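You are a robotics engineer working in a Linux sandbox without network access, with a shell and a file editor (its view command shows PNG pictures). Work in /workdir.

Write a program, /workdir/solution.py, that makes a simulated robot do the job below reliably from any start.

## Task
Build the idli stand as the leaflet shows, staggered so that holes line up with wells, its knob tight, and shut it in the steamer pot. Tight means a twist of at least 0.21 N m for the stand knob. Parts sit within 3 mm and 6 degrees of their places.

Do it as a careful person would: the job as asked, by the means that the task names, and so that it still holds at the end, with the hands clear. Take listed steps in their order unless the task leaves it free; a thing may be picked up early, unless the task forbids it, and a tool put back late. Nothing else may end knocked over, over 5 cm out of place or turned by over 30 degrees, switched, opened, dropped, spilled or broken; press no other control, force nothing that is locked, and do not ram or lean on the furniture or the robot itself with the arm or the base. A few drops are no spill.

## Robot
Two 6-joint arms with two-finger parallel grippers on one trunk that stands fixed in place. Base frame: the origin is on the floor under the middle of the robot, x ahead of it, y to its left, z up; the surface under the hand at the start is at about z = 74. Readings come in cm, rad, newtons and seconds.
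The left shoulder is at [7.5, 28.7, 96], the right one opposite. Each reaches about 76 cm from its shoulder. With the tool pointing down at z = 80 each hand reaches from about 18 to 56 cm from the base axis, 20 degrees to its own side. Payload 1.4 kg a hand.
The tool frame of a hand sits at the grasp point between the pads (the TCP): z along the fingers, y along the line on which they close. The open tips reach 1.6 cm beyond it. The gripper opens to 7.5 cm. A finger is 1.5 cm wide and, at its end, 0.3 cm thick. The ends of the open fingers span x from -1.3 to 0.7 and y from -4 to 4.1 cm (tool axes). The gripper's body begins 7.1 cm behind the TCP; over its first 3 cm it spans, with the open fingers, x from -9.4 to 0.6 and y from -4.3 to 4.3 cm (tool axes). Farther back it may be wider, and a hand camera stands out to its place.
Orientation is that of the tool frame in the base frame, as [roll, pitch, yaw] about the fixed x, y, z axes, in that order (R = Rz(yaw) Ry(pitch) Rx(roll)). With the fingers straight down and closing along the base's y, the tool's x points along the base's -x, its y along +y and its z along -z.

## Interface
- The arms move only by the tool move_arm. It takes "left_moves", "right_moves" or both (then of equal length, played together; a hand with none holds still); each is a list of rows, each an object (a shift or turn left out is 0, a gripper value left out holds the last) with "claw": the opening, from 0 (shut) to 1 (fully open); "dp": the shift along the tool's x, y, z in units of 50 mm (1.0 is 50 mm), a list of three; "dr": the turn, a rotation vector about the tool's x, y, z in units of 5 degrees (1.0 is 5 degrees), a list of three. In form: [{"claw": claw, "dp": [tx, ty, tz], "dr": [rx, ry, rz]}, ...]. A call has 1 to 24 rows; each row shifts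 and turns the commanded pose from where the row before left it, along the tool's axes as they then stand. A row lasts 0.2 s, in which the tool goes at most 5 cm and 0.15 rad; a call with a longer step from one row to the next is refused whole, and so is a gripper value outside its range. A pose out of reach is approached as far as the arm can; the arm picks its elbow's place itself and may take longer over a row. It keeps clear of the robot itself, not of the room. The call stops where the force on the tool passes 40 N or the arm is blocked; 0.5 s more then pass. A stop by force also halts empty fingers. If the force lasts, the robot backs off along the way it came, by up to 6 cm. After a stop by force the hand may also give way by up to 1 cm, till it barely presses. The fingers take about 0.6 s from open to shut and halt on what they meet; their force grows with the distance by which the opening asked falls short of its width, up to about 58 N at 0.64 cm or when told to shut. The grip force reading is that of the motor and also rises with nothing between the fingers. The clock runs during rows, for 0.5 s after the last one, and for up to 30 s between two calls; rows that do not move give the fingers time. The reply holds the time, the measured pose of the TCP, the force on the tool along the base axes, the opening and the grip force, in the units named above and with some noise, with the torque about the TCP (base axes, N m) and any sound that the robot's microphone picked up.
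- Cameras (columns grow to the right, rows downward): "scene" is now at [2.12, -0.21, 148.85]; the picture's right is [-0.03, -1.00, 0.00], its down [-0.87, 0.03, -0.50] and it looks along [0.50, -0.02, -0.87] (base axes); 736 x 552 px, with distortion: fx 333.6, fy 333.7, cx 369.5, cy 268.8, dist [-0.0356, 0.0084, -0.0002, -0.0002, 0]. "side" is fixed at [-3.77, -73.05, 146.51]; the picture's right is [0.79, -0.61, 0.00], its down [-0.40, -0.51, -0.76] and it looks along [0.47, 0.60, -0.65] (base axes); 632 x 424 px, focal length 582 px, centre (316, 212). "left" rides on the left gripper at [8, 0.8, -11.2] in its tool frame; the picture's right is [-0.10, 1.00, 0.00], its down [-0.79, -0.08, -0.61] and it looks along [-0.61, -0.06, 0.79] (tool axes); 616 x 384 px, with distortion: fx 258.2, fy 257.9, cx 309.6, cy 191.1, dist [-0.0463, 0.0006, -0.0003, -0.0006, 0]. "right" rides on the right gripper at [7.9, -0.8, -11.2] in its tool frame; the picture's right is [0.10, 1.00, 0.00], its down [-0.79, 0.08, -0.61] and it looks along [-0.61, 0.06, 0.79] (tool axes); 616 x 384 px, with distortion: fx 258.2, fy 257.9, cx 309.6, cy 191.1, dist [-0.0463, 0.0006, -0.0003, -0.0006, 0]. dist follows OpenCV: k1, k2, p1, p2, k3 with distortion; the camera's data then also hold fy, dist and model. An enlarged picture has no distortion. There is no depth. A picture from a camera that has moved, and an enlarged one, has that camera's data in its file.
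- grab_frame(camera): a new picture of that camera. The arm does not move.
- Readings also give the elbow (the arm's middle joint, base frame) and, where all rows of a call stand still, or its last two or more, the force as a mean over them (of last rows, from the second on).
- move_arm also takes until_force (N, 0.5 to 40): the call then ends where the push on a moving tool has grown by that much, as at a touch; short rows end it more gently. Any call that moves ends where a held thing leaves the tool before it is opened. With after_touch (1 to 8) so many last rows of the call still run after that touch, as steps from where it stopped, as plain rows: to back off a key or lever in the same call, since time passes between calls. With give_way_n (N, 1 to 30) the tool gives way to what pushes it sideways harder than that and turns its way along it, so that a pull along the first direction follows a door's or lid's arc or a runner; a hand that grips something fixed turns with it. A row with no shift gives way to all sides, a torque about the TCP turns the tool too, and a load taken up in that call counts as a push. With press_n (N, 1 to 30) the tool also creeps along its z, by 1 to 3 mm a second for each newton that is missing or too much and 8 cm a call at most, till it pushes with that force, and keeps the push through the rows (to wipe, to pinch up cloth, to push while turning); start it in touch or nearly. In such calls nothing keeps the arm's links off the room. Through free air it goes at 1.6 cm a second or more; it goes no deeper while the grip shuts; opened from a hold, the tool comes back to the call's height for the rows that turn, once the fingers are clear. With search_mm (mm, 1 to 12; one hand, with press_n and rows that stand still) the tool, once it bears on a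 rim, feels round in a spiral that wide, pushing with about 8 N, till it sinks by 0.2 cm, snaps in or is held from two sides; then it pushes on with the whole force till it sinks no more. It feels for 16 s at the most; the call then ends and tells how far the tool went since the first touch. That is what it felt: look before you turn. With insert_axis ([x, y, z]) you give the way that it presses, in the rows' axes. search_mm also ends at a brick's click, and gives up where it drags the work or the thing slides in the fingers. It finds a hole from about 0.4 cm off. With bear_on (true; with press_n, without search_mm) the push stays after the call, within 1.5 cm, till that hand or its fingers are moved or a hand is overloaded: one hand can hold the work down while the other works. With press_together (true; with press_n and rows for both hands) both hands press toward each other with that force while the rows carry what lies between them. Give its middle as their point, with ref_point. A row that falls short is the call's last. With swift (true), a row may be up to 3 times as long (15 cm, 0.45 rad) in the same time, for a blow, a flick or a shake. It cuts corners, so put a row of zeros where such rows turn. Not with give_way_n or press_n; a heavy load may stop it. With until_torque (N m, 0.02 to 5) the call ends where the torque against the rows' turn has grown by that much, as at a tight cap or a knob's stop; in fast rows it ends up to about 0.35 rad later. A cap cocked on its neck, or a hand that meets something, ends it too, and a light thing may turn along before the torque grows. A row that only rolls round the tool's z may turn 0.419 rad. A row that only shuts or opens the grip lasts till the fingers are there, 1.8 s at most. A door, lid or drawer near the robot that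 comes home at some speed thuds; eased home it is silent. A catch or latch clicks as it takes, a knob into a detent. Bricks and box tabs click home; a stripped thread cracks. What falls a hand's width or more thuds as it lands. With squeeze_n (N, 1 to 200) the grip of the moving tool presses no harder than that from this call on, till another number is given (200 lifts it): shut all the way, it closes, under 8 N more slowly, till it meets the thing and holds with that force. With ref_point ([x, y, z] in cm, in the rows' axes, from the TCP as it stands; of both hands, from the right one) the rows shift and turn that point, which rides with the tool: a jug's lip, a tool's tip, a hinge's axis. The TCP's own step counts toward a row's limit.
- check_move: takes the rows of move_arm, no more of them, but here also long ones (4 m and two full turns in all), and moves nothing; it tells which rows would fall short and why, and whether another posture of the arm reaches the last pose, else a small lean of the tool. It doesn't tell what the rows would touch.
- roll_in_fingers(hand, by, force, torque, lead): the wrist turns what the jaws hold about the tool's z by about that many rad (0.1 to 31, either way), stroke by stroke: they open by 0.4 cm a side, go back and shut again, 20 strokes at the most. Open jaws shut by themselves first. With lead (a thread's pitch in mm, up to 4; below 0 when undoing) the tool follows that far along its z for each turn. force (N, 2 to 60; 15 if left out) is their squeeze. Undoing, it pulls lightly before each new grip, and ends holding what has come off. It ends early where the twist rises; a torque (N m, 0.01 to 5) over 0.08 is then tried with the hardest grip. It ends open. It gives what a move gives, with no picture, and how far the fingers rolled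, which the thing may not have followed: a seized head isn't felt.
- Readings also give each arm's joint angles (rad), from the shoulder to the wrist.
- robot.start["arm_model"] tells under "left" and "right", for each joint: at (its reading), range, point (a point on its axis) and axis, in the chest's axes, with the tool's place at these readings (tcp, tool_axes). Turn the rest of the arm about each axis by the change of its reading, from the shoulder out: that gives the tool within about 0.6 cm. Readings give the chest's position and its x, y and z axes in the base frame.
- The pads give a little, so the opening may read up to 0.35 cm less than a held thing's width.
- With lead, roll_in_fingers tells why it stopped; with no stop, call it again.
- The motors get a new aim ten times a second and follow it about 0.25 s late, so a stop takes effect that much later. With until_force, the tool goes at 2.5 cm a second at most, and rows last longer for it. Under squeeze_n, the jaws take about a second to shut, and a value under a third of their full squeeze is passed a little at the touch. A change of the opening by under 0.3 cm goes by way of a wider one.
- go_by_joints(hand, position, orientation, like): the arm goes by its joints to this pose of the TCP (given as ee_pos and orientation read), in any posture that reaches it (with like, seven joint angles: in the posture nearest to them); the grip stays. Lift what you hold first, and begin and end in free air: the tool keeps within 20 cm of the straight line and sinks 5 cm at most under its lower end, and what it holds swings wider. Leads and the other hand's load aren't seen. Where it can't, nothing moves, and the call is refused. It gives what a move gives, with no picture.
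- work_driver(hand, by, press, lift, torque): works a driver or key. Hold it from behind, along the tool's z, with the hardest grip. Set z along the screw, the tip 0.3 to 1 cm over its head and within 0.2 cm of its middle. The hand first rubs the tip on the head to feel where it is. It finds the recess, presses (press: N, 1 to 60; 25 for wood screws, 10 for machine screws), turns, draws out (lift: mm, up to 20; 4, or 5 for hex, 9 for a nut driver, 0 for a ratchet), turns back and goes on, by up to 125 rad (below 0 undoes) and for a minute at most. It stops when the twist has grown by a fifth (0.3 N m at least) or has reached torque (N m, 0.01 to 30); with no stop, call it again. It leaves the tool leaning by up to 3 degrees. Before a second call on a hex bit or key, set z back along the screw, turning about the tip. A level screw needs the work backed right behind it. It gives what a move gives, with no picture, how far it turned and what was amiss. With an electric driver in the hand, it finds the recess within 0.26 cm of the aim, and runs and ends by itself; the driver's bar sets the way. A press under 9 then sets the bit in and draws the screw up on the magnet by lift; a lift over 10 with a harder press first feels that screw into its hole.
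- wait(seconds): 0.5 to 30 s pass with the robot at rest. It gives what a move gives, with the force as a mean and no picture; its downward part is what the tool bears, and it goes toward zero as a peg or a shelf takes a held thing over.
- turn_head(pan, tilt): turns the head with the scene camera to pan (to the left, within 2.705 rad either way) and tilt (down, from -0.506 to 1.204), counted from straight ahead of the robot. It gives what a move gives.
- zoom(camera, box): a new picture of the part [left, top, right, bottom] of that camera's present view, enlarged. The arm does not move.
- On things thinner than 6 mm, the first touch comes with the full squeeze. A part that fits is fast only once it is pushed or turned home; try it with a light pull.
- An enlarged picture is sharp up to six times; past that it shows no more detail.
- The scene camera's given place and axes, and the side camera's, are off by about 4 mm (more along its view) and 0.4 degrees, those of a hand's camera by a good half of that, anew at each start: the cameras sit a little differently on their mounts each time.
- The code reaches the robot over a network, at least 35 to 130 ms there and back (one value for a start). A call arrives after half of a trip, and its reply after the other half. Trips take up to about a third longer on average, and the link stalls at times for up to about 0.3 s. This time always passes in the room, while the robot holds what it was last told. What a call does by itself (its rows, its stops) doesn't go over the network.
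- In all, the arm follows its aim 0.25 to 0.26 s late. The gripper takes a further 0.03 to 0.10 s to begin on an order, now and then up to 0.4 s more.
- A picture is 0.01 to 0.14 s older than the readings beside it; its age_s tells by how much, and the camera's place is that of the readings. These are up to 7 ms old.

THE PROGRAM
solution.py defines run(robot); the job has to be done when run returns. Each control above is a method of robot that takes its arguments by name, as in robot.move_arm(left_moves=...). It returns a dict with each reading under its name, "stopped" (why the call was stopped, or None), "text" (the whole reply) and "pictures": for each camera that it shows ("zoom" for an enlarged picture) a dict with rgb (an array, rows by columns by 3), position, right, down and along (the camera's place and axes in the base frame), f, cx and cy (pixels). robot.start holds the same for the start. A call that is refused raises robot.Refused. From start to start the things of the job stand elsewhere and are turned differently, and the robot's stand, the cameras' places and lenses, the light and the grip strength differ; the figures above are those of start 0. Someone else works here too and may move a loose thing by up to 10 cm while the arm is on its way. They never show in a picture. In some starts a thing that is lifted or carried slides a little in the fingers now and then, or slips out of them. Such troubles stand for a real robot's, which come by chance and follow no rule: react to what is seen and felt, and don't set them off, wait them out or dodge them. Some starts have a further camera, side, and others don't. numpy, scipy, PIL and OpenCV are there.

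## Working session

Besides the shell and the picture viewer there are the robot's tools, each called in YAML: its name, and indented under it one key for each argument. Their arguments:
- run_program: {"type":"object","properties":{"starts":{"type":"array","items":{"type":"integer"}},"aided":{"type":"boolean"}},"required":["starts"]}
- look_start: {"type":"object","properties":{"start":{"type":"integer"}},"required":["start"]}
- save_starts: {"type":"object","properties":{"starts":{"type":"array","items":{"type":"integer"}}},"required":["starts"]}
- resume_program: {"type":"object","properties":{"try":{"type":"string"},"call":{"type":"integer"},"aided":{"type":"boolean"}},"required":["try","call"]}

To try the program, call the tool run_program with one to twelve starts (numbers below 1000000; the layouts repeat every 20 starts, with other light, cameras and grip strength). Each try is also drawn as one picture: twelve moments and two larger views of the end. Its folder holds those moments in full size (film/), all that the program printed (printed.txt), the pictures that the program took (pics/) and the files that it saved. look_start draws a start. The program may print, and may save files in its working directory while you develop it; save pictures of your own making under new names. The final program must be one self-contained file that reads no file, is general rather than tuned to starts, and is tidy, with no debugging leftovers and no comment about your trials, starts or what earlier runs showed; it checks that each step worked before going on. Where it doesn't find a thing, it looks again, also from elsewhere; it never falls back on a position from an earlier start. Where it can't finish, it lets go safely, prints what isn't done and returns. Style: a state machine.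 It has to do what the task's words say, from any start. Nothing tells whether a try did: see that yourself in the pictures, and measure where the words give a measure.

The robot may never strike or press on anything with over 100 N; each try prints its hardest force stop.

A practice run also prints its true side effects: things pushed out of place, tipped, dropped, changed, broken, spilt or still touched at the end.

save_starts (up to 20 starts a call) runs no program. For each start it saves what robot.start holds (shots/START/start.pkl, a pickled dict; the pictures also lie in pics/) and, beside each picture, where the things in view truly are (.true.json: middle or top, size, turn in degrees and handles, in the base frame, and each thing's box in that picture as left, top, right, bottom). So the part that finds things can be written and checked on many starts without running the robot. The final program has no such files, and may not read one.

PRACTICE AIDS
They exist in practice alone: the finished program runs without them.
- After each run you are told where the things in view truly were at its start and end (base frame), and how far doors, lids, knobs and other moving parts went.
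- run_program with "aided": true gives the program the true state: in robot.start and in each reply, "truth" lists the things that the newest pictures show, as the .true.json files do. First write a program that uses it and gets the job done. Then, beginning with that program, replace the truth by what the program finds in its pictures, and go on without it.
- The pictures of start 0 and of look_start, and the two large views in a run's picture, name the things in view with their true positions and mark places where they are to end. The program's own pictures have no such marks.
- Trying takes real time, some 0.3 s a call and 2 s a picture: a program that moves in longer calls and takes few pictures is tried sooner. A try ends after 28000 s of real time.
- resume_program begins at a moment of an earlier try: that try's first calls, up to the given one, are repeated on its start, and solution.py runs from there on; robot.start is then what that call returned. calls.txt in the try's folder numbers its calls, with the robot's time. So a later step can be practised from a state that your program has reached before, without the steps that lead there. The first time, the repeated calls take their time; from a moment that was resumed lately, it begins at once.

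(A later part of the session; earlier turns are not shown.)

```bash
cd /workdir && cat src/g_job.py | sed -n 1,330p
```

```text
# ---------------------------------------------------------------- the job

LOOSE_TWIST, TIGHT_TWIST, MOST_TWIST = 0.26, 0.33, 0.5  # N m on the knob, beyond the wrist's own friction
MOST_SETBACKS, MOST_PICKS = 7, 40
AIMS = np.array([[-0.06, 0, 0], [-0.35, 0, 0], [0.25, 0, 0], [-0.1, 0.25, 0], [-0.1, -0.25, 0]])  # beside the rod
NEAR_RIM = {STAND: Outline(0.08, [(5.41, 0.33, 0, 0, 70), (5.51, 0, 0, 0, 70)]),
            PLATE: Outline(0.08, [(7.554, 0.1, 0.09, 0, 60)]),
            POT: Outline(0.1, [(8.895, 15.44, 0.174, 0, 60), (8.895, 15.44, -0.174, 0, 60)])}


class Job:
    """The state machine. Each state is a method that does one step and returns the next state.

    begin -> calibrate -> look -> decide -> pick -> a delivery -> look ...
    The deliveries are thread, restagger, put_in_pot, cover and set_aside. With the knob on the rod,
    decide leads to screw -> tighten; with nothing to take, to search; with the pot shut, to finish.
    A Trouble in any state leads to recover, and from there to look or to give_up.
    """

    def __init__(self, robot):
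        self.robot, self.head = robot, Head(robot)
        self.arms = [Arm(robot, side) for side in ("left", "right")]
        self.uncalibrated = list(self.arms)
        self.scene = self.back = None
        self.plan = self.delivery = self.taken = self.stagger = self.stroke = None
        self.tight = self.potted = self.lid_moved = self.searched = False
        self.setbacks = self.picks = self.centrings = 0
        self.dice = np.random.default_rng(0)

    # Getting ready.

    def begin(self):
        """Clears the head's view, levels its camera and finds how far back the work surface is free."""
        for arm in self.arms:
            self.park(arm)
        self.robot.turn_head(pan=-0.05 + (0, 0.2, -0.2)[self.setbacks % 3], tilt=1.05)
        self.head, self.uncalibrated = Head(self.robot), list(self.arms)
        self.head.look()
        scene = Scene(self.head)
        if len(scene.plates) < 3 or not scene.stand or not scene.pot:
            raise Trouble("the plates, the stand and the pot are not all to be seen")
        self.head.correct(scene.levelling())
        self.back = max([plate.p[0] + 9 for plate in scene.plates] + [scene.pot.p[0] + 12])
        self.scene = Scene(self.head, self.back)
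        return self.calibrate

    def calibrate(self):
        """Finds an arm's errors from where its camera sees the plates' holes in several postures."""
        arm, sightings = self.uncalibrated[0], []
        marks = np.vstack([plate.pose.apply(HOLES) for plate in self.scene.plates])
        for pose, middle in calibration_views(arm, self.scene):
            self.travel(arm, pose)
            view = arm.look(middle, 12)
            pivot = Pose(view.pose.p)
            moved, used = fit_spots(view, view.dark_spots(middle), pivot, pivot.local(marks),
                                    deviations(2, 2, 0.1, 0.1), 0.22 * view.focal[0], np.arange(-4, 5) * 2.5 * DEG)
            if used.sum() >= 18:
                sightings.append((arm.reading, pivot @ moved.inverse() @ view.pose))
                arm.calibrate(sightings)
        self.park(arm)
        if len(sightings) < 4 or (arm.calibrate(sightings) < 4).sum() < 4:
            raise Trouble(f"the {arm.side} hand's camera doesn't agree with the head's")
        self.uncalibrated.remove(arm)
        return self.calibrate if self.uncalibrated else self.look

    # Finding out what is next.

    def look(self):
        for arm in self.arms:
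            self.park(arm)
        before, self.scene = self.scene, Scene(self.head, self.back)
        if self.carrier:
            self.scene.overview = before.overview
        return self.decide

    def decide(self):
        scene = self.scene
        if self.carrier:
            return self.delivery if self.setbacks < 3 else self.set_aside
        if scene.covered and self.potted and scene.lid.pose.lean < 1.2 * DEG:
            return self.finish
        if scene.top_knob and not self.tight:
            return self.screw
        if scene.lacks_small_parts and not self.tight and not self.searched:
            return self.pick if scene.lid and not self.lid_moved and self.prepare(*self.clearing(scene.lid)) else self.search
        return self.pick if any(self.prepare(*errand) for errand in self.errands()) else self.search

    def prepare(self, things, goal, delivery):
        self.plan, self.delivery = self.choose_grasp(things, goal), delivery
        return bool(self.plan)

    def errands(self):
        """What to take next, where to and how; after that, what would make way for it."""
        scene = self.scene
        if scene.covered:
            yield ([scene.lid], self.lid_goal(), self.cover) if self.potted else self.clearing(scene.lid)
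        elif not scene.stand or not scene.pot:
            return
        elif self.tight and scene.top_plate:
            off_centre = flat(scene.stand.p - scene.pot.p)
            self.potted = off_centre < (0.18 if self.centrings < 3 else 0.3 if self.centrings < 5 else 1.2)
            if not self.potted:
                pose = Pose(scene.stand.p + KNOB_SEAT * UP, rot_z(scene.top_plate.pose.yaw))
                yield [Thing(BUILT_STAND, pose)], self.pot_goal(), self.put_in_pot
            elif scene.lid:
                yield [scene.lid], self.lid_goal(), self.cover
                yield self.clearing(scene.lid)
        elif self.stagger_error() > 3 * DEG:
            yield [scene.top_plate], self.stagger_goal(), self.restagger
        elif scene.top_spacer:
            self.stagger = None
            for part in scene.small_parts:
                if self.shaded(part, scene.tiers + 1):
                    yield self.clearing(part)
            yield scene.plates, self.rod_goal(PLATE), self.thread
            if scene.plates:
                yield self.clearing(scene.stand)
        else:
            self.stagger = None
            kind = SPACER if scene.tiers < TIERS else KNOB
            parts = [part for part in scene.small_parts if part.kind is kind and not (
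                scene.lid and flat(part.p - scene.lid.p) < LID.radius + kind.radius + 0.3)]
            yield [part for part in parts if self.shaded(part, TIERS)], self.rod_goal(kind), self.thread
            yield parts, self.rod_goal(kind), self.thread
            for part in parts:
                yield self.clearing(part)
            if any(flat(part.p - scene.stand.p) < 14 for part in parts):
                yield self.clearing(scene.stand)
            if scene.lid and not self.lid_moved:
                yield self.clearing(scene.lid)

    def clearing(self, thing):
        return [thing], self.aside_goal(thing), self.set_aside

    def stagger_error(self):
        """How far the plate last put on is turned from its place; 0 where the stand has been moved since."""
        if not self.stagger:
            return 0.0
        top = self.scene.top_plate
        if not top or np.linalg.norm(top.p - self.stagger.p) > 1.5:
            return 0.0
        return abs(wrap(top.pose.yaw - self.stagger.yaw, PLATE_PERIOD))

    def shaded(self, part, tiers):
        """Whether a small part would be out of sight or hard to take with so many plates on the stand."""
        if flat(part.p - self.scene.stand.p) > 24:
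            return False
        room = self.scene.room([part], [Thing(PLATE, Pose(self.scene.stand.p + plate_height(tiers) * UP))])
        return any(room.hides(point, self.scene.eye) for point in part.p + ring(1.2, 1.0, 4)) or not any(
            cost < 3 for cost, _, _ in grasps(part, self.arms, room))

    def search(self):
        """Looks over the table with the hands' cameras for what the head doesn't see."""
        scene, known, self.searched = self.scene, len(self.scene.things), True
        for arm in self.arms[::-1]:
            for pose in lookouts(arm, scene.room()):
                self.travel(arm, pose)
                ahead = np.r_[(pose.p + 10 * (pose.R[:, 2] - pose.R[:, 0]))[:2], TABLE]
                scene.gather(arm, [(ahead, 100)] + [(ahead + side * pose.R[:, 1], 13) for side in (-13, 13)])
                if len(scene.things) > known:
                    self.park(arm)
                    return self.decide
            self.park(arm)
        raise Trouble("the next part can't be found or reached")

    # Where things go.

    def rim_marks(self, thing):
        return thing.pose.apply(NEAR_RIM[thing.kind].seen_from(thing.pose.local(self.scene.eye))[0][::4])

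    def rod_goal(self, kind):
        scene = self.scene
        if not scene.stand:
            return Goal(scene.room(), [], 0)
        room, rod_top = scene.room([scene.stand]), scene.stand.p[2] + ROD_TOP
        seat = scene.stand.p + (COLLAR_TOP + scene.tiers * TIER) * UP
        if kind is SPACER:
            return Goal(room, [seat], rod_top + 2.2 - seat[2], rod_top=rod_top)
        if kind is KNOB:
            return Goal(room, [seat + THREAD_LENGTH * UP], rod_top + 1.6 - seat[2], twist=-60 * DEG)
        crowded = any(flat(thing.p - seat) < PLATE_RADIUS + thing.kind.radius + 0.5
                      for thing in scene.things if thing not in scene.stack + scene.small_parts)
        seat = seat + SPACER_HEIGHT * UP
        over = np.r_[seat[:2], rod_top + WELL_DEPTH + 2.2]
        yaws = scene.top_plate and scene.top_plate.pose.yaw + STAGGER + PLATE_PERIOD * np.arange(3)
        marks = np.vstack([over + ring(5.5, 0, 16), self.rim_marks(scene.top_plate or scene.stand)])
        return Goal(room, [] if crowded else [seat], over[2] - seat[2], yaws, rod_top, marks=marks, eye=scene.eye)

    def stagger_goal(self):
        top = self.scene.top_plate
        yaw = top.pose.yaw + wrap(self.stagger.yaw - top.pose.yaw, PLATE_PERIOD)
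        return Goal(self.scene.room(self.scene.stack), [top.p], 0.5, [yaw])

    def pot_goal(self):
        pot = self.scene.pot
        if not pot:
            return Goal(self.scene.room(), [], 0)
        point, rise = pot.p + (POT_FLOOR + KNOB_SEAT) * UP, POT_RIM - POT_FLOOR + 2.2
        marks = np.vstack([point + ring(5.5, z - HUB_HEIGHT) for z in (0, rise)] + [self.rim_marks(pot)])
        return Goal(self.scene.room(self.scene.stack), [point], rise, marks=marks, eye=self.scene.eye)

    def lid_goal(self):
        pot = self.scene.pot
        if not pot:
            return Goal(self.scene.room(), [], 0)
        point, rise = pot.p + LID_SEAT * UP, 6.0
        marks = np.vstack([point + ring(9.0, rise, 16), self.rim_marks(pot)])
        return Goal(self.scene.room([self.scene.lid] + self.scene.stack), [point], rise, marks=marks, eye=self.scene.eye)

    def aside_goal(self, thing, or_back=False):
        """Bare places on the table, the handiest first; a plate only goes back to where it lay."""
        scene, kind = self.scene, thing.kind
        own = scene.stack if kind in (STAND, BUILT_STAND) else [thing]
        others = [other for other in scene.things if other not in own]
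        spots = [] if kind is PLATE else scene.handy_spots(thing, others, self.arms)
        vacant = all(flat(other.p - thing.p) > other.kind.radius + kind.radius - 1.5 for other in others)
        if or_back and (vacant or self.setbacks > MOST_SETBACKS):
            spots.append(thing.p)
        return Goal(scene.room(own), spots, HOVER)

    # Taking things.

    def choose_grasp(self, things, goal):
        """The thing, arm, grasp and way there that suit both the taking and the goal best, or None."""
        scene, options, placings = self.scene, [], {}
        for thing in things if goal.points else []:
            own = scene.stack if thing.kind in (STAND, BUILT_STAND) or thing is scene.top_plate else [thing]
            rod_top = scene.stand.p[2] + ROD_TOP if thing is scene.top_plate else 0.0
            options += [(cost + self.dice.uniform(0, self.setbacks), thing, arm, grasp)
                        for cost, arm, grasp in grasps(thing, self.arms, scene.room(own), rod_top)]
        ranked = []
        for cost, thing, arm, grasp in sorted(options, key=lambda option: option[0]):
            load = Thing(thing.kind, grasp.inverse() @ thing.pose)
            key = (arm, round(load.pose.R[0, 2], 2)) if goal.yaws is None else len(ranked)
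            if key not in placings:
                placings[key] = goal.best(arm, load)[0]
            ranked.append((cost + placings[key], thing, arm, grasp, load))
        for cost, thing, arm, grasp, load in sorted(ranked, key=lambda option: option[0])[:20]:
            if cost < np.inf:
                hover, over = grasp.shifted(HOVER * UP), goal.best(arm, load)[1]
                path = scene.room().route(arm, arm.goal, hover, hand_balls(thing.kind.opening))
                onward = flat(over.p - thing.p) < 1.5 or self.haul(arm, load, thing, hover, over @ load.pose.inverse())
                if path and onward and arm.allows(path + [grasp]):
                    return thing, arm, grasp, path
        return None

    def pick(self):
        thing, arm, grasp, path = self.plan
        kind = thing.kind
        self.picks += 1
        arm.trim = np.zeros(6)
        arm.follow(path, kind.opening)
        arm.settle(0.3, 1)
        seen = self.sight(arm, thing)
        grasp = grasp.shifted(seen.apply(kind.grip * UP) - thing.pose.apply(kind.grip * UP))
        arm.way_out = grasp.p[2] + HOVER
        if thing is self.scene.top_plate:
            arm.way_out = max(arm.way_out, self.scene.stand.p[2] + ROD_TOP + 2)
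        arm.sink(grasp, (1.2, 0.5, 0))
        arm.settle(0.13, 2)
        self.close_on(arm, kind, kind.squeeze)
        arm.load, self.taken = Thing(kind, arm.pose.inverse() @ seen), Thing(kind, seen)
        arm.bear(kind.weight + (kind is STAND) * self.scene.tiers * PLATE.weight)
        if kind is LID and self.delivery == self.set_aside:
            self.lid_moved = True
            return self.look
        return self.delivery

    def sight(self, arm, thing):
        """Where a hand's camera sees a thing that should be close before it."""
        kind = thing.kind
        view = arm.look(thing.pose.apply(kind.grip * UP), 9 if kind is PLATE else 3.3)
        sigma = deviations(0.5, 0.3, 0.01, 0.1) if kind is PLATE else deviations(0.3, 0.2, 0.002)
        pose, share = kind.handle.fit(view, thing.pose, sigma, 1.2)
        if share < 0.4:
            raise Trouble(f"the {kind.name} is not where it was")
        return pose

    def close_on(self, arm, kind, squeeze):
        arm.grip(0, squeeze_n=squeeze)
        if not max(kind.width - 0.5, 0.15) < arm.opening < kind.width + 0.2:
            raise Trouble(f"the fingers have not closed on the {kind.name}")

    @property
    def carrier(self):
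        return next((arm for arm in self.arms if arm.load), None)

    # Getting about.

    def withdraw(self, arm):
        """Lifts the hand clear; an empty one leans as much more as its reach needs."""
        if arm.way_out and arm.way_out > arm.goal.p[2]:
            raised = arm.goal.shifted((arm.way_out - arm.goal.p[2]) * UP)
            ends = (raised @ Pose(np.zeros(3), rot_y(-lean * DEG)) for lean in (0, 8, 16, 24))
            arm.slide(next((end for end in ends if arm.load or arm.margin(end) > 0.08), raised), 6 if arm.load else 12)
        arm.way_out = None

    def haul(self, arm, load, taken, start, end):
        """A way for an arm with a load, which is no longer where it was taken, or None."""
        gone = [thing for thing in self.scene.things if thing.kind is not POT and flat(thing.p - taken.p) < 1]
        return self.scene.room(gone).route(arm, start, end, hand_balls(load.kind.width),
                                           load.pose.apply(load.kind.hull), 13)

    def route(self, arm, end, opening):
        if arm.load:
            return self.haul(arm, arm.load, self.taken, arm.goal, end)
        room = self.scene.room() if self.scene else Room([], 75.0)
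        return room.route(arm, arm.goal, end, hand_balls(opening or arm.opening))

    def travel(self, arm, *ends, opening=None):
        """Goes to the first of some poses to which there is a way."""
        self.withdraw(arm)
        path = next(filter(None, (self.route(arm, end, opening) for end in ends if arm.margin(end) > 0.05)), None)
        if not path:
            raise Trouble(f"there is no way for the {arm.side} arm")
        arm.trim = np.zeros(6)
        arm.follow(path, opening)

    def park(self, arm):
        """Takes an arm out of the head's view; a load stays upright and over the table."""
        if arm.parked:
            return
        side = np.sign(arm.base[1])
        if arm.load:
            tilt = stance(arm, arm.goal)[4]
            height = max(97, TABLE + 12 - (arm.load.pose.apply(arm.load.kind.hull) @ arm.goal.R[2]).min())
            self.travel(arm, *[pose_at(arm, reach, side * 40 * DEG, height, 0, tilt) for reach in (29, 34, 40, 46, 52)])
        else:
            self.travel(arm, Pose([20, side * 52, 100], hand_axes(side * 50 * DEG, 20 * DEG)))
        if arm.adrift and not arm.load:
```

```bash
cd /workdir && cat src/g_job.py | sed -n 330,600p
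```

```text
        if arm.adrift and not arm.load:
            arm.realign()
        arm.parked = True

    def carry(self, arm, goal):
        """Brings the load over its goal; returns the pose in which it is to be let go, or None."""
        _, over, end = goal.best(arm, arm.load)
        if end and flat(arm.load_pose.p - end.p) > 1.5:
            self.travel(arm, arm.tip_for(over))
            arm.settle(0.3, 2)
        if end:
            arm.way_out = arm.tip_for(over).p[2]
        return end

    def bring(self, arm, pose, within=0.07, speed=6.0):
        arm.slide(arm.tip_for(pose), speed)
        arm.settle(within)

    def let_go(self, arm, opening):
        arm.bear(0.0)
        arm.load = None
        arm.grip(opening)
        self.withdraw(arm)
        self.setbacks = 0

    # Watching a load.

    def track(self, arm, view):
        """Learns from a picture how the load sits in the fingers; tells whether it was seen."""
        kind = arm.load.kind
        outline = {LID: LID.outline, BUILT_STAND: PLATE.outline}.get(kind, kind.handle)
        offset = Pose(-HUB_HEIGHT * UP * (kind is BUILT_STAND))

        def fit(sigma):
            pose, share = outline.fit(view, arm.load_pose @ offset, sigma, 1.1)
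            return pose @ offset.inverse(), share

        firm = fit(deviations(0.25, 0.15, 0.01 if kind is BUILT_STAND else 0.004, 0.1))
        slid = fit(deviations(0.5, 0.5, 0.15, 0.1))
        pose, share = slid if slid[1] > firm[1] + 0.13 else firm
        if share > 0.3:
            arm.load.pose = arm.pose.inverse() @ pose
        return share > 0.3

    def confirm(self, arm, view, thing):
        """Makes sure by its near rim, as far as the arm leaves it in sight, that a thing has not been moved."""
        in_sight = share_in_sight(arm, arm.pose, hand_balls(arm.opening), self.rim_marks(thing), self.scene.eye)
        pose, share = NEAR_RIM[thing.kind].fit(view, thing.pose, deviations(0.2, 0.01, 0.002), 0.4)
        if in_sight > 0.3 and (share < 0.5 * in_sight or flat(pose.p - thing.p) > 0.4):
            raise Trouble(f"the {'pot' if thing.kind is POT else 'stand'} is not where it was")

    def find_rod(self, arm):
        """The rod's tip, from the same picture as the load that hangs over it."""
        scene, kind = self.scene, arm.load.kind
        stand = scene.stand.pose
        if kind is PLATE:
            below = scene.top_plate or scene.stand
            view = self.head.look((arm.load_pose.p + below.p) / 2, 13)
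            self.confirm(arm, view, below)
        else:
            view = arm.look(stand.p + (ROD_TOP + 1.2) * UP, 4.0)
            stand, share = (ROD_IN_HUB if kind is KNOB else ROD).fit(view, stand, deviations(0.5, 0.5, 0.002), 1.0)
            if share < 0.4:
                raise Trouble("the stand is not where it was")
        if not self.track(arm, view) and kind is not PLATE:
            raise Trouble(f"the {kind.name} sits badly in the fingers")
        return stand.apply(ROD_TOP * UP)

    def steer(self, arm, pose, within):
        """Brings the load to a pose over the pot, by what the head sees of both."""
        pot = self.scene.pot
        for _ in range(4):
            view = self.head.look((arm.load_pose.p + pot.p + POT_RIM * UP) / 2, 11 + 0.25 * (pose.p[2] - pot.p[2] - 14))
            if pose.p[2] > pot.p[2] + POT_RIM + 2:
                self.confirm(arm, view, pot)
            self.track(arm, view)
            foot = arm.load.kind.hull[:, 2].min() * UP
            if max(flat(arm.load_pose.apply(point) - pose.apply(point)) for point in (foot, 0 * UP)) < within:
                return
            self.bring(arm, pose, 0.6 * within, 4)

    # The deliveries.

    def thread(self):
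        """Lowers a spacer, a plate or the knob onto the rod; where it catches on the tip, it tries beside."""
        arm = self.carrier
        kind, goal = arm.load.kind, self.rod_goal(arm.load.kind)
        end = self.carry(arm, goal)
        if not end:
            return self.set_aside
        self.stagger = Pose(goal.points[0], end.R) if kind is PLATE and self.scene.tiers else None
        ahead = rot_z(bearing(arm.goal.R[:, 1]) - np.pi / 2)
        for offset in AIMS:
            at_tip = Pose(self.find_rod(arm) + ahead @ offset, end.R)
            if self.slip_on(arm, at_tip):
                break
            arm.slide(arm.goal.shifted((arm.way_out - arm.goal.p[2]) * UP), 6)
        else:
            raise Trouble(f"the {kind.name} doesn't go onto the rod")
        if kind is KNOB:
            arm.slide(arm.goal.shifted(-0.8 * UP), 2.5)
            arm.load = None
            arm.turn_about(at_tip.p, goal.twist)
        else:
            depth = self.scene.stand.p[2] + ROD_TOP - (goal.best(arm, arm.load)[2] or end).p[2]
            arm.slide(arm.tip_for(at_tip.shifted((0.1 - depth) * UP)), 5)
            if arm.lag[2] < -1.2:
                raise Trouble(f"the {kind.name} sticks on the rod")
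        self.let_go(arm, kind.opening)
        return self.look

    def slip_on(self, arm, at_tip):
        """Lowers the load over the rod's tip in steps too short to slide it off; tells whether it went freely."""
        arm.sink(arm.tip_for(at_tip), (1.3, 0.75, 0.35, -0.6))
        if arm.lag[2] > -0.35 and arm.load.kind is not KNOB:
            arm.slide(arm.goal.shifted(-0.6 * UP), 3)
        return arm.lag[2] > -0.35

    def restagger(self):
        arm = self.carrier
        error = wrap(self.stagger.yaw - arm.load_pose.yaw, PLATE_PERIOD)
        axis, arm.load = arm.load_pose.p, None
        arm.turn_about(axis, error, 4 * DEG)
        self.let_go(arm, PLATE.opening)
        return self.look

    def put_in_pot(self):
        arm = self.carrier
        end = self.carry(arm, self.pot_goal())
        if not end:
            return self.set_aside
        if arm.load_pose.p[2] > end.p[2] + POT_RIM:
            self.steer(arm, Pose(np.r_[end.p[:2], arm.load_pose.p[2]], end.R), 0.3)
            for height in (12, 6):
                self.bring(arm, end.shifted(height * UP), 0.2)
        else:
            end = Pose(end.p, rot_z(arm.load_pose.yaw))
        self.bring(arm, end.shifted(0.5 * UP), 0.1, 4)
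        self.steer(arm, end.shifted(0.5 * UP), 0.08)
        arm.slide(arm.goal.shifted(-0.5 * UP), 1.5)
        self.centrings += 1
        arm.way_out = arm.goal.p[2] + HOVER + 1
        self.let_go(arm, BUILT_STAND.opening)
        return self.look

    def cover(self):
        """Sets the lid on the pot and works it in under a light push."""
        arm = self.carrier
        end = self.carry(arm, self.lid_goal())
        if not end:
            return self.set_aside
        if arm.load_pose.p[2] < end.p[2] + 3:
            end = Pose(end.p, rot_z(arm.load_pose.yaw))
        self.bring(arm, end.shifted(4.5 * UP), 0.15)
        self.steer(arm, end.shifted(4.5 * UP), 0.3)
        self.bring(arm, end.shifted(1.5 * UP), 0.08, 4)
        self.steer(arm, end.shifted(1.5 * UP), 0.08)
        arm.slide(arm.goal.shifted(-1.5 * UP), 2)
        middle, arm.weight = arm.goal, -2.5
        turns = np.linspace(0, 2, 22)
        arm.follow([middle.shifted(0.55 * np.sin(np.pi * turn / 2) * heading(2 * np.pi * turn)) for turn in turns])
        self.let_go(arm, LID.opening)
        return self.look

    def set_aside(self):
        arm = self.carrier
        end = self.carry(arm, self.aside_goal(self.taken, or_back=True))
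        if not end:
            raise Trouble(f"there is no place for the {arm.load.kind.name}")
        self.bring(arm, end.shifted(0.7 * UP), 0.15)
        arm.slide(arm.goal.shifted(-0.8 * UP), 2)
        setbacks = self.setbacks
        self.let_go(arm, arm.load.kind.opening)
        self.setbacks = setbacks
        return self.look

    # The knob.

    def take_knob(self, arm):
        """Swings the open hand back round the knob, looks where the top plate is now and grips."""
        stroke = self.stroke
        back = wrap(bearing(stroke.grasp().R[:, 1]) - bearing(arm.goal.R[:, 1]) - 2.5) + 2.5
        arm.turn_about(stroke.plate.p, back, opening=KNOB.opening)
        stroke.plate.pose = self.sight(arm, stroke.plate)
        arm.goal = stroke.grasp()
        arm.settle(0.15, 2)
        self.close_on(arm, KNOB, KNOB.squeeze)

    def screw(self):
        """Turns the knob down, stroke by stroke, till the stand turns with it."""
        stroke = self.stroke = Stroke.best(self.arms, self.scene)
        if not stroke:
            raise Trouble("no hand can turn the knob")
        arm, plate = stroke.arm, stroke.plate
        self.travel(arm, stroke.grasp(0.5).shifted(HOVER * UP), opening=KNOB.opening)
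        arm.settle(0.3, 1)
        plate.pose = self.sight(arm, plate)
        arm.way_out = arm.goal.p[2]
        arm.slide(stroke.grasp(0.5), 5)
        self.take_knob(arm)
        yaw = plate.pose.yaw
        for _ in range(int(10 * 2 * np.pi / stroke.angle)):
            arm.weight = -1.5
            arm.turn_about(plate.p, -stroke.angle, until_torque=MOST_TWIST)
            stroke.frictions.append(arm.torque[2])
            blocked, arm.weight = arm.stopped, 0.0
            arm.grip(KNOB.opening)
            self.take_knob(arm)
            if blocked or abs(wrap(plate.pose.yaw - yaw, PLATE_PERIOD)) > 12 * DEG:
                return self.tighten
        raise Trouble("the knob doesn't come down")

    def tighten(self):
        """Presses the stand onto the table, so that it can't turn along, and twists the knob tight."""
        stroke = self.stroke
        arm, friction = stroke.arm, max(np.median(stroke.frictions), 0.0)
        for press in (20, 26, 32):
            self.close_on(arm, KNOB, BUILT_STAND.squeeze)
            arm.bear(-press)
            twists = []
            while len(twists) < min(stroke.angle, 100 * DEG) / (12 * DEG) - 1 and max(twists, default=0) < TIGHT_TWIST:
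                arm.turn_about(stroke.plate.p, -12 * DEG, 3 * DEG)
                twists.append(arm.torque[2] - friction)
            arm.bear(0.0)
            self.tight = max(twists) >= TIGHT_TWIST or np.median(twists[-3:]) >= LOOSE_TWIST
            if self.tight:
                self.let_go(arm, KNOB.opening)
                return self.look
            arm.grip(KNOB.opening)
            self.take_knob(arm)
        raise Trouble("the knob doesn't get tight")

    # Endings.

    def recover(self, trouble):
        """Frees the hands from where they are, keeping hold of a load, and looks again."""
        print(f"Looking again: {trouble}.")
        self.setbacks += 1
        for arm in self.arms:
            if not arm.load and not arm.parked:
                with contextlib.suppress(Trouble, self.robot.Refused):
                    arm.bear(0.0)
                    arm.grip(min(max(arm.opening + 1.5, KNOB.opening), FULL_OPENING))
        if self.setbacks > MOST_SETBACKS:
            return self.give_up
        return self.begin if self.uncalibrated else self.look

    def give_up(self):
        with contextlib.suppress(Trouble, self.robot.Refused):
            if self.carrier:
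                self.set_aside()
        for arm in self.arms:
            with contextlib.suppress(Trouble, self.robot.Refused):
                self.park(arm)
        steps = [("stacking the spacers and plates", self.tight or self.scene and self.scene.tiers == TIERS),
                 ("tightening the knob", self.tight), ("setting the stand in the pot", self.potted),
                 ("shutting the pot", False), ("putting down what a hand holds", not self.carrier)]
        print("Not done: " + ", ".join(step for step, done in steps if not done) + ".")

    def finish(self):
        print("The stand is built, its knob is tight and it is shut in the pot.")


def run(robot):
    job = Job(robot)
    state = job.begin
    while state:
        try:
            state = job.give_up() if job.picks > MOST_PICKS else state()
        except (Trouble, robot.Refused) as trouble:
            state = job.recover(trouble)
```

```bash
cd /workdir && cat src/c_things.py src/e_plan.py
```

```text
# ---------------------------------------------------------------- the things

ROD_TOP = 16.3
COLLAR_TOP = 1.6
SPACER_HEIGHT = 2.0
HUB_HEIGHT = 1.3
TIER = SPACER_HEIGHT + HUB_HEIGHT
TIERS = 4
KNOB_SEAT = COLLAR_TOP + TIERS * TIER
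THREAD_LENGTH = 0.6  # from where the knob rests on the thread to its seat
WELL_DEPTH = 1.0
PLATE_RADIUS = 7.65
POT_RIM = 15.5
POT_FLOOR = 0.4
LID_SEAT = 14.7
STAGGER, PLATE_PERIOD = 60 * DEG, 120 * DEG
WELLS = [4.35 * heading(angle * DEG) + 0.02 * UP for angle in (60, 180, 300)]
HOLES = np.array([radius * heading((angle + group) * DEG) + 0.1 * UP for group in (0, 120, 240)
                  for radius, angle in [(4.0, 0), (5.2, -8), (5.2, 8), (6.4, -14), (6.4, 0), (6.4, 14)]])


class Kind:
    """A round part; heights count from its foot, a plate's from the foot of its hub.

    body lists (radius, top) of upright cylinders that enclose it and hull (radius, height) of the
    rings that lead when it is carried. outline is what the head sees of it and handle what a hand's
    camera sees. The fingers' tips take it at the height grip, where it is width thick.
    """

    def __init__(self, name, body, hull=(), outline=None, handle=None, grip=0.0, width=0.0, squeeze=0.0, weight=0.0):
        self.name, self.body, self.outline, self.handle = name, body, outline, handle or outline
        self.grip, self.width, self.squeeze, self.weight = grip, width, squeeze, weight
        self.hull = np.vstack([np.zeros((0, 3))] + [ring(r, z, 20 if r > 2 else 4) for r, z in hull])
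        self.radius = max(radius for radius, _ in body)
        self.opening = width + 1.5


ROD_END = [(0.197, 16.3, 0, 0, 180), (0.197, 16.3, 0, 90, 180)]
ROD = Outline(0.025, ROD_END + [(0.287, 14.7, 0, 0, 70), (0.287, 14.7, 0, 5, 65)], [(0.29, 14.0, 16.1)])
ROD_IN_HUB = Outline(0.03, ROD_END + [(0.88, KNOB_SEAT, 0, 0, 150)], [(0.29, 15.0, 16.1), (0.9, 13.8, 14.7)])
THREADED_SPACER = Outline(0.04, [(0.765, 1.97, 0, 0, 150)], [(0.792, 0.3, 1.9)])
BARE_SEAT = Outline(0.04, [(0.377, 0, 0, 0, 100)], [(0.293, 0.2, 1.9)])
SPACER = Kind(
    "spacer", [(0.8, SPACER_HEIGHT)], [(0.8, 0)],
    Outline(0.06, [(0.762, 1.97, 0, 0, 180), (0.395, 1.97, 0, 0, 180)]),
    Outline(0.04, [(0.783, 1.97, 0, 0, 180), (0.377, 1.97, 0, 0, 180), (0.795, 0, 0, 0, 80)], [(0.792, 0.1, 1.9)]),
    grip=1.1, width=1.6, squeeze=30, weight=0.2)
PLATE = Kind(
    "plate", [(PLATE_RADIUS, 0.3), (0.9, HUB_HEIGHT)], [(PLATE_RADIUS, -0.2), (6.0, -WELL_DEPTH)],
    Outline(0.08, discs=[(well, 2.635) for well in WELLS]),
    grip=0.4, width=1.8, squeeze=50, weight=1.5)
KNOB = Kind(
    "knob", [(1.5, 3.3)], [(1.0, 0)],
    Outline(0.06, [(1.315, 2.962, 0.16, 90, 180), (1.478, 1.874, 0, 0, 80), (0.874, 0, 0, 0, 80)],
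            [(1.51, 1.95, 2.85), (0.851, 0.1, 1.0)]),
    grip=1.7, width=3.0, squeeze=40, weight=0.2)
LID = Kind(
    "lid", [(9.1, 1.6), (7.5, 3.2), (5.0, 4.7), (1.7, 8.0)], [(9.1, 0)],
    Outline(0.1, [(8.99, 0.885, 0.123, 0, 130), (8.99, 0.885, -0.123, 0, 110), (1.22, 7.22, 0.35, 80, 180)]),
    Outline(0.04, [(1.228, 7.185, 0.35, 90, 180), (1.354, 6.27, 0.2, 0, 90)], [(1.56, 6.5, 7.1)]),
    grip=6.0, width=3.2, squeeze=50, weight=1.0)
POT = Kind(
    "pot", [(9.1, POT_RIM)], outline=Outline(0.1, [(8.895, 15.44, 0.174, 0, 180), (8.895, 15.44, -0.174, 0, 180)]))
POT_HANDLE = Kind("pot handle", [(2.4, 13.5)])
STAND = Kind(
    "stand", [(5.6, 1.0), (1.0, COLLAR_TOP), (0.8, ROD_TOP)], [(5.6, 0), (PLATE_RADIUS, 2.6)],
    Outline(0.08, [(5.41, 0.33, 0, 0, 180), (0.82, 1.66, 0, 0, 130)], [(0.29, 4, 16)]), ROD,
    grip=ROD_TOP - 1.2, width=0.6, squeeze=58, weight=1.0)
BUILT_STAND = Kind(  # its heights count from the foot of its knob
    "built stand", [(PLATE_RADIUS, -1.0), (1.5, 3.3)], [(5.6, -KNOB_SEAT), (PLATE_RADIUS, -12.0), (PLATE_RADIUS, -6.0)],
    KNOB.outline, grip=1.9, width=3.0, squeeze=58, weight=7.0)


class Thing:
    def __init__(self, kind, pose):
        self.kind, self.pose = kind, pose

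    @property
    def p(self):
        return self.pose.p

    def cylinders(self):
        return [(self.p[0], self.p[1], radius, self.p[2] + top) for radius, top in self.kind.body]


def plate_height(tier):
    """Of a plate's hub over the stand's foot; the lowest plate is tier 1."""
    return COLLAR_TOP + tier * TIER - HUB_HEIGHT


def deviations(level, height, lean, yaw=1e-3):
    return np.array([level, level, height, lean, lean, yaw])


# ---------------------------------------------------------------- planning

PLATFORM_FRONT, PLATFORM_TOP = 16.5, 90.0
TILTS = np.array([-14, -4, 6, 16, 25, 33, 40, 47, 55, 63, 71]) * DEG
SWINGS = np.arange(-120, 121, 15) * DEG
HOVER = 3.0


def hand_balls(opening):
    """The hand as balls (x, y, z, radius) in the frame of the fingers' tip."""
    balls = []
    for depth in (0.2, 1.0, 2.0, 3.3, 5.0, 6.8, 8.7):
        radius = 0.15 + 0.11 * depth
        for x in np.linspace(-radius, radius - 1.0 - depth, 2 + int(depth / 2)):
            balls += [(x, side * (opening / 2 + radius), -depth, radius) for side in (-1, 1)]
    balls += [(x, y, -10.2, 1.7) for x in (-1.4, -3.8, -6.2, -8.6) for y in (-2.9, 0, 2.9)]
    balls += [(x, 0, -13.6, 1.3) for x in (-0.5, 1.5, 3.5, 5.5)]
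    return np.array(balls + [(7.9, 0, -13.6, 2.2), (-5.1, 0, -14.5, 3.6), (-5.1, 0, -18.2, 4.5)])


def arm_balls(arm, pose, balls):
    """Middles and radii of the balls of a hand at a pose, with those of its wrist and forearm."""
    _, elbow, pitch, _, _ = arm_frames(arm.base + arm.error[6:9], arm_joints(arm.base, pose @ Pose(-TIP)))
    middles = np.vstack([pose.apply(balls[:, :3]), np.linspace(pitch.p, elbow.p, 5)[:3]])
    return middles, np.r_[balls[:, 3], 5.5, 4.5, 4.5]


def share_in_sight(arm, pose, balls, marks, eye):
    """What share of some points an eye sees past the arm at a pose."""
    middles, radii = arm_balls(arm, pose, balls)
    rays = (eye - marks) / np.linalg.norm(eye - marks, axis=1, keepdims=True)
    misses = np.linalg.norm(np.cross(middles - marks[:, None], rays[:, None]), axis=2)
    return (misses > radii).all(1).mean()


def grasp_pose(point, azimuth, tilt):
    """The tip's pose that brings the pads round an upright axis, reaching down to a point on it."""
    back = 0.55 * (np.cos(tilt) - np.sin(tilt))
    return Pose(point - back * heading(azimuth) + max(-np.sin(tilt) - 0.1, 0) * UP, hand_axes(azimuth, tilt))


def rod_room(tilt):
    """How far an upright rod may stand up between the fingers before it meets the gripper's body."""
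    return 7.8 / max(np.cos(tilt), 0.3) - 0.5


def stance(arm, pose):
    """A pose as reach, bearing and height from the arm's base, swing against that bearing and tilt."""
    offset = pose.p - arm.base
    azimuth = bearing(pose.R[:, 1]) - np.pi / 2
    return np.array([flat(offset), bearing(offset), pose.p[2], wrap(azimuth - bearing(offset)),
                     np.arctan2(pose.R[:, 2] @ heading(azimuth), -pose.R[2, 2])])


def pose_at(arm, reach, direction, height, swing, tilt):
    return Pose(np.r_[(arm.base + reach * heading(direction))[:2], height], hand_axes(direction + swing, tilt))


class Room:
    """What stands in the way: upright cylinders (x, y, radius, top) and, behind them, a leaning wall."""

    def __init__(self, things, back):
        shoulders = [(6, y, 8.0, 101) for y in (-30, 30)]
        self.cylinders = np.array([part for thing in things for part in thing.cylinders()] + shoulders, float)
        self.back = back

    def gap(self, points, radii=0.0):
        """The least distance from the balls to anything."""
        out = flat(points[:, None, :2] - self.cylinders[:, :2]) - self.cylinders[:, 2]
        over = points[:, None, 2] - self.cylinders[:, 3]
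        platform = np.column_stack([points[:, 0] - PLATFORM_FRONT, points[:, 2] - PLATFORM_TOP])
        out, over = np.c_[out, platform[:, 0]], np.c_[over, platform[:, 1]]
        gaps = np.where((out > 0) & (over > 0), np.hypot(out, over), np.maximum(out, over)).min(1)
        wall = self.back + 0.3 * (points[:, 2] - TABLE) - points[:, 0]
        return (np.minimum(gaps, wall) - radii).min()

    def hides(self, point, eye):
        """Whether something broad stands between a point and an eye."""
        sight = np.linspace(point, point + (eye - point) * min(20 / (eye[2] - point[2]), 1), 50)[:, None]
        broad = self.cylinders[self.cylinders[:, 2] > 1.2]
        return ((flat(sight[..., :2] - broad[:, :2]) < broad[:, 2]) & (sight[..., 2] < broad[:, 3])).any()

    def clearance(self, arm, pose, balls, load=None):
        """The least gap of the arm at a pose and of its load, points in the tip's frame."""
        points, radii = arm_balls(arm, pose, balls)
        bulky = radii > 1.2
        floor = (points[bulky, 2] - radii[bulky]).min() - TABLE - 1.0
        gap = min(floor, self.gap(points, radii))
        return gap if load is None else min(gap, self.gap(pose.apply(load)))

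    def cost(self, arm, poses, balls):
        """How awkward the worst of the poses is; infinite where one can't be taken."""
        margin = min(arm.margin(pose) for pose in poses)
        if margin < 0.06:
            return np.inf
        gap = min(self.clearance(arm, pose, balls) for pose in poses)
        if gap < 0.15:
            return np.inf
        reach, _, _, swing, _ = stance(arm, poses[0])
        return (6 * max(0.35 - margin, 0) + 1.5 * max(1.6 - gap, 0) ** 2 + 0.25 * swing ** 2
                + 0.1 * max(reach - 54, 0))

    def route(self, arm, start, end, balls, load=None, speed=20.0):
        """Poses, one to a row, that lead clear of everything from one pose to another, or None."""
        first, last = stance(arm, start), stance(arm, end)
        needed = [min(self.clearance(arm, pose, balls, load) - 0.1, 2.0) for pose in (start, end)]
        usual = max(first[2], last[2], 93)
        heights = [usual] + sorted((94, 98, 103, 108, 112), key=lambda z: abs(z - usual - 2))
        for height, easing in itertools.product(heights, (0, 1, 2)):
            corners = [first, first.copy(), last.copy(), last]
            for corner in corners[1:3]:
                corner[2] = height
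                if load is None:
                    corner[4] += np.clip(40 * DEG - corner[4], -12 * DEG * easing, 12 * DEG * easing)
                corner[0] += np.clip(32 + 14 * corner[4] - corner[0], -4 * easing, 4 * easing)
            path = []
            for a, b in zip(corners, corners[1:]):
                count = int(np.ceil(np.linalg.norm((b - a) * [1, 40, 1, 15, 25]) / 1.5))
                path += [pose_at(arm, *(a + (b - a) * (k + 1) / count)) for k in range(count)]
            if all(arm.margin(pose) > 0.02 and self.clearance(arm, pose, balls, load) > min(
                    2.0, *(gap + 0.15 * flat(pose.p - tip.p) for gap, tip in zip(needed, (start, end))))
                   for pose in path[:-1]):
                return paced(path[:-1] + [end], start, speed)
        return None


def paced(path, start, speed):
    """Thins a path of small steps out to rows, starting and ending gently."""
    path = [start] + path
    steps = np.array([b.twist_from(a) for a, b in zip(path, path[1:])])
    lengths = np.maximum(np.linalg.norm(steps[:, :3], axis=1), 25 * np.linalg.norm(steps[:, 3:], axis=1))
    marks = np.r_[0, np.cumsum(lengths + 1e-6)]
    rows, done = [], 0.0
    while done < marks[-1]:
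        done = min(done + min(0.2 * speed, 0.8 + 0.7 * done, 0.8 + 0.4 * (marks[-1] - done)), marks[-1])
        k = min(np.searchsorted(marks, done) - 1, len(steps) - 1)
        rows.append(path[k].nudged(steps[k] * (done - marks[k]) / (marks[k + 1] - marks[k])))
    return rows


class Goal:
    """Where a carried thing may end: at the first of the points that the arm can serve.

    It comes straight down by rise, turned to one of the yaws. On a rod it is let go where the rod
    nears the gripper's body; then it may have to be given a twist. The head should see the marks.
    """

    def __init__(self, room, points, rise, yaws=None, rod_top=0.0, twist=0.0, marks=None, eye=None):
        self.room, self.points, self.rise, self.rod_top, self.twist = room, points, rise, rod_top, twist
        self.yaws, self.marks, self.eye = yaws, marks, eye

    def best(self, arm, load):
        """How awkward the best way is, and the poses in which the thing comes over its place and is let go."""
        tip, balls = load.pose.inverse(), hand_balls(load.kind.opening)
        for point in self.points:
            drop = max(self.rod_top - rod_room(np.arccos(-tip.R[2, 2])) - point[2] - tip.p[2], 0)
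            radial = bearing(point - arm.base) + np.pi / 2 - bearing(tip.R[:, 1])
            ways = []
            for yaw in radial + SWINGS if self.yaws is None else self.yaws:
                over, end = Pose(point + self.rise * UP, rot_z(yaw)), Pose(point + drop * UP, rot_z(yaw))
                poses = [end, over] + [Pose(point, rot_z(yaw + self.twist))] * bool(self.twist)
                cost = self.room.cost(arm, [pose @ tip for pose in poses], balls)
                if cost < np.inf and self.marks is not None:
                    cost += 8 * (1 - share_in_sight(arm, over @ tip, balls, self.marks, self.eye)) ** 2
                ways.append((cost + 0.4 * drop + 2 * max(drop - 3, 0), over, end))
            way = min(ways, key=lambda way: way[0])
            if way[0] < np.inf:
                return way
        return np.inf, None, None


def grasps(thing, arms, room, rod_top=0.0):
    """All ways to take a thing, as awkwardness, arm and pose; a rod through it may stand up to a height."""
    upright = thing.pose @ Pose(np.zeros(3), rot_z(-thing.pose.yaw))
    balls = hand_balls(thing.kind.opening)
    for arm, tilt, swing in itertools.product(arms, TILTS, SWINGS):
        if flat(thing.p - arm.base) < 75 and thing.p[2] + thing.kind.grip + rod_room(tilt) > rod_top:
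            grasp = upright @ grasp_pose(thing.kind.grip * UP, bearing(thing.p - arm.base) + swing, tilt)
            cost = room.cost(arm, [grasp, grasp.shifted(HOVER * UP)], balls)
            if cost < np.inf:
                yield cost, arm, grasp


class Stroke:
    """A clockwise turn of the knob: the hand grips at the azimuth first and swings by angle."""

    def __init__(self, arm, plate, tilt, first, angle):
        self.arm, self.plate, self.tilt, self.first, self.angle = arm, plate, tilt, first, angle
        self.frictions = []

    def grasp(self, share=0.0):
        """The tip's pose when a share of the stroke is done."""
        point = self.plate.p + (HUB_HEIGHT + THREAD_LENGTH / 2 + KNOB.grip) * UP
        return grasp_pose(point, self.first - share * self.angle, self.tilt)

    @classmethod
    def best(cls, arms, scene):
        """The longest stroke that shows in the plate's holes when the stand turns along, or None."""
        plate, room, balls = scene.top_plate, scene.room(scene.stack), hand_balls(KNOB.opening)
        for angle, tilt, arm in itertools.product(np.array([180, 160, 140, 100, 80, 60, 40]) * DEG, TILTS[2:7],
                                                  sorted(arms, key=lambda arm: flat(plate.p - arm.base))):
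            stroke = cls(arm, plate, tilt, bearing(plate.p - arm.base) + angle / 2, angle)
            poses = [stroke.grasp(share) for share in np.linspace(0, 1, 13)] + [stroke.grasp(0.5).shifted(HOVER * UP)]
            if all(arm.margin(pose) > 0.14 and room.clearance(arm, pose, balls) > 1 for pose in poses):
                return stroke
        return None


def calibration_views(arm, scene):
    """Seven postures, as unlike as can be, from which a hand's camera sees the plates; with the point to look at."""
    middles, room, balls = np.array([plate.p for plate in scene.plates]), scene.room(), hand_balls(FULL_OPENING)
    views, postures = [], []
    for x, y, swing, tilt in itertools.product(range(24, 57, 8), range(-12, 45, 8), (-30, 0, 30), (0, 20, 40)):
        point = np.array([x, y, 95.0])
        pose = Pose(point, hand_axes(bearing(middles.mean(0) - point) + swing * DEG, tilt * DEG))
        local = (pose @ arm.eye).local(middles)
        across, down = local[:, :2].T / np.maximum(local[:, 2], 0.1)
        in_view = (np.abs(across) < 1) & (down > -0.65) & (down < -0.2)
        if (in_view.sum() >= 2 and flat(point - arm.base) > 26 and abs(stance(arm, pose)[3]) < 1.6
                and arm.margin(pose) > 0.3 and room.clearance(arm, pose, balls) > 4):
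            views.append((pose, middles[in_view].mean(0)))
            postures.append(arm.joints_for(pose) * [2, 2, 1, 1, 2, 1])
    if len(views) < 7:
        raise Trouble(f"the {arm.side} hand's camera can't be brought to see the plates")
    postures = np.array(postures)
    chosen = [np.argmin(np.linalg.norm(postures - postures.mean(0), axis=1))]
    while len(chosen) < 7:
        chosen.append(np.argmax(np.linalg.norm(postures[:, None] - postures[chosen], axis=2).min(1)))
    return [views[k] for k in sorted(chosen, key=lambda k: postures[k, 5])]


def lookouts(arm, room):
    """Poses from which a hand's camera looks down on its half of the table, as steeply as the arm can."""
    inward, balls = -np.sign(arm.base[1]), hand_balls(FULL_OPENING)
    for reach, direction in [(50, 45), (48, 20), (46, -25), (30, -20), (30, 10), (34, 45)]:
        poses = (pose_at(arm, reach, inward * direction * DEG, 98, 0, tilt) for tilt in TILTS)
        yield from itertools.islice((pose for pose in poses if room.cost(arm, [pose], balls) < 1), 1)
```

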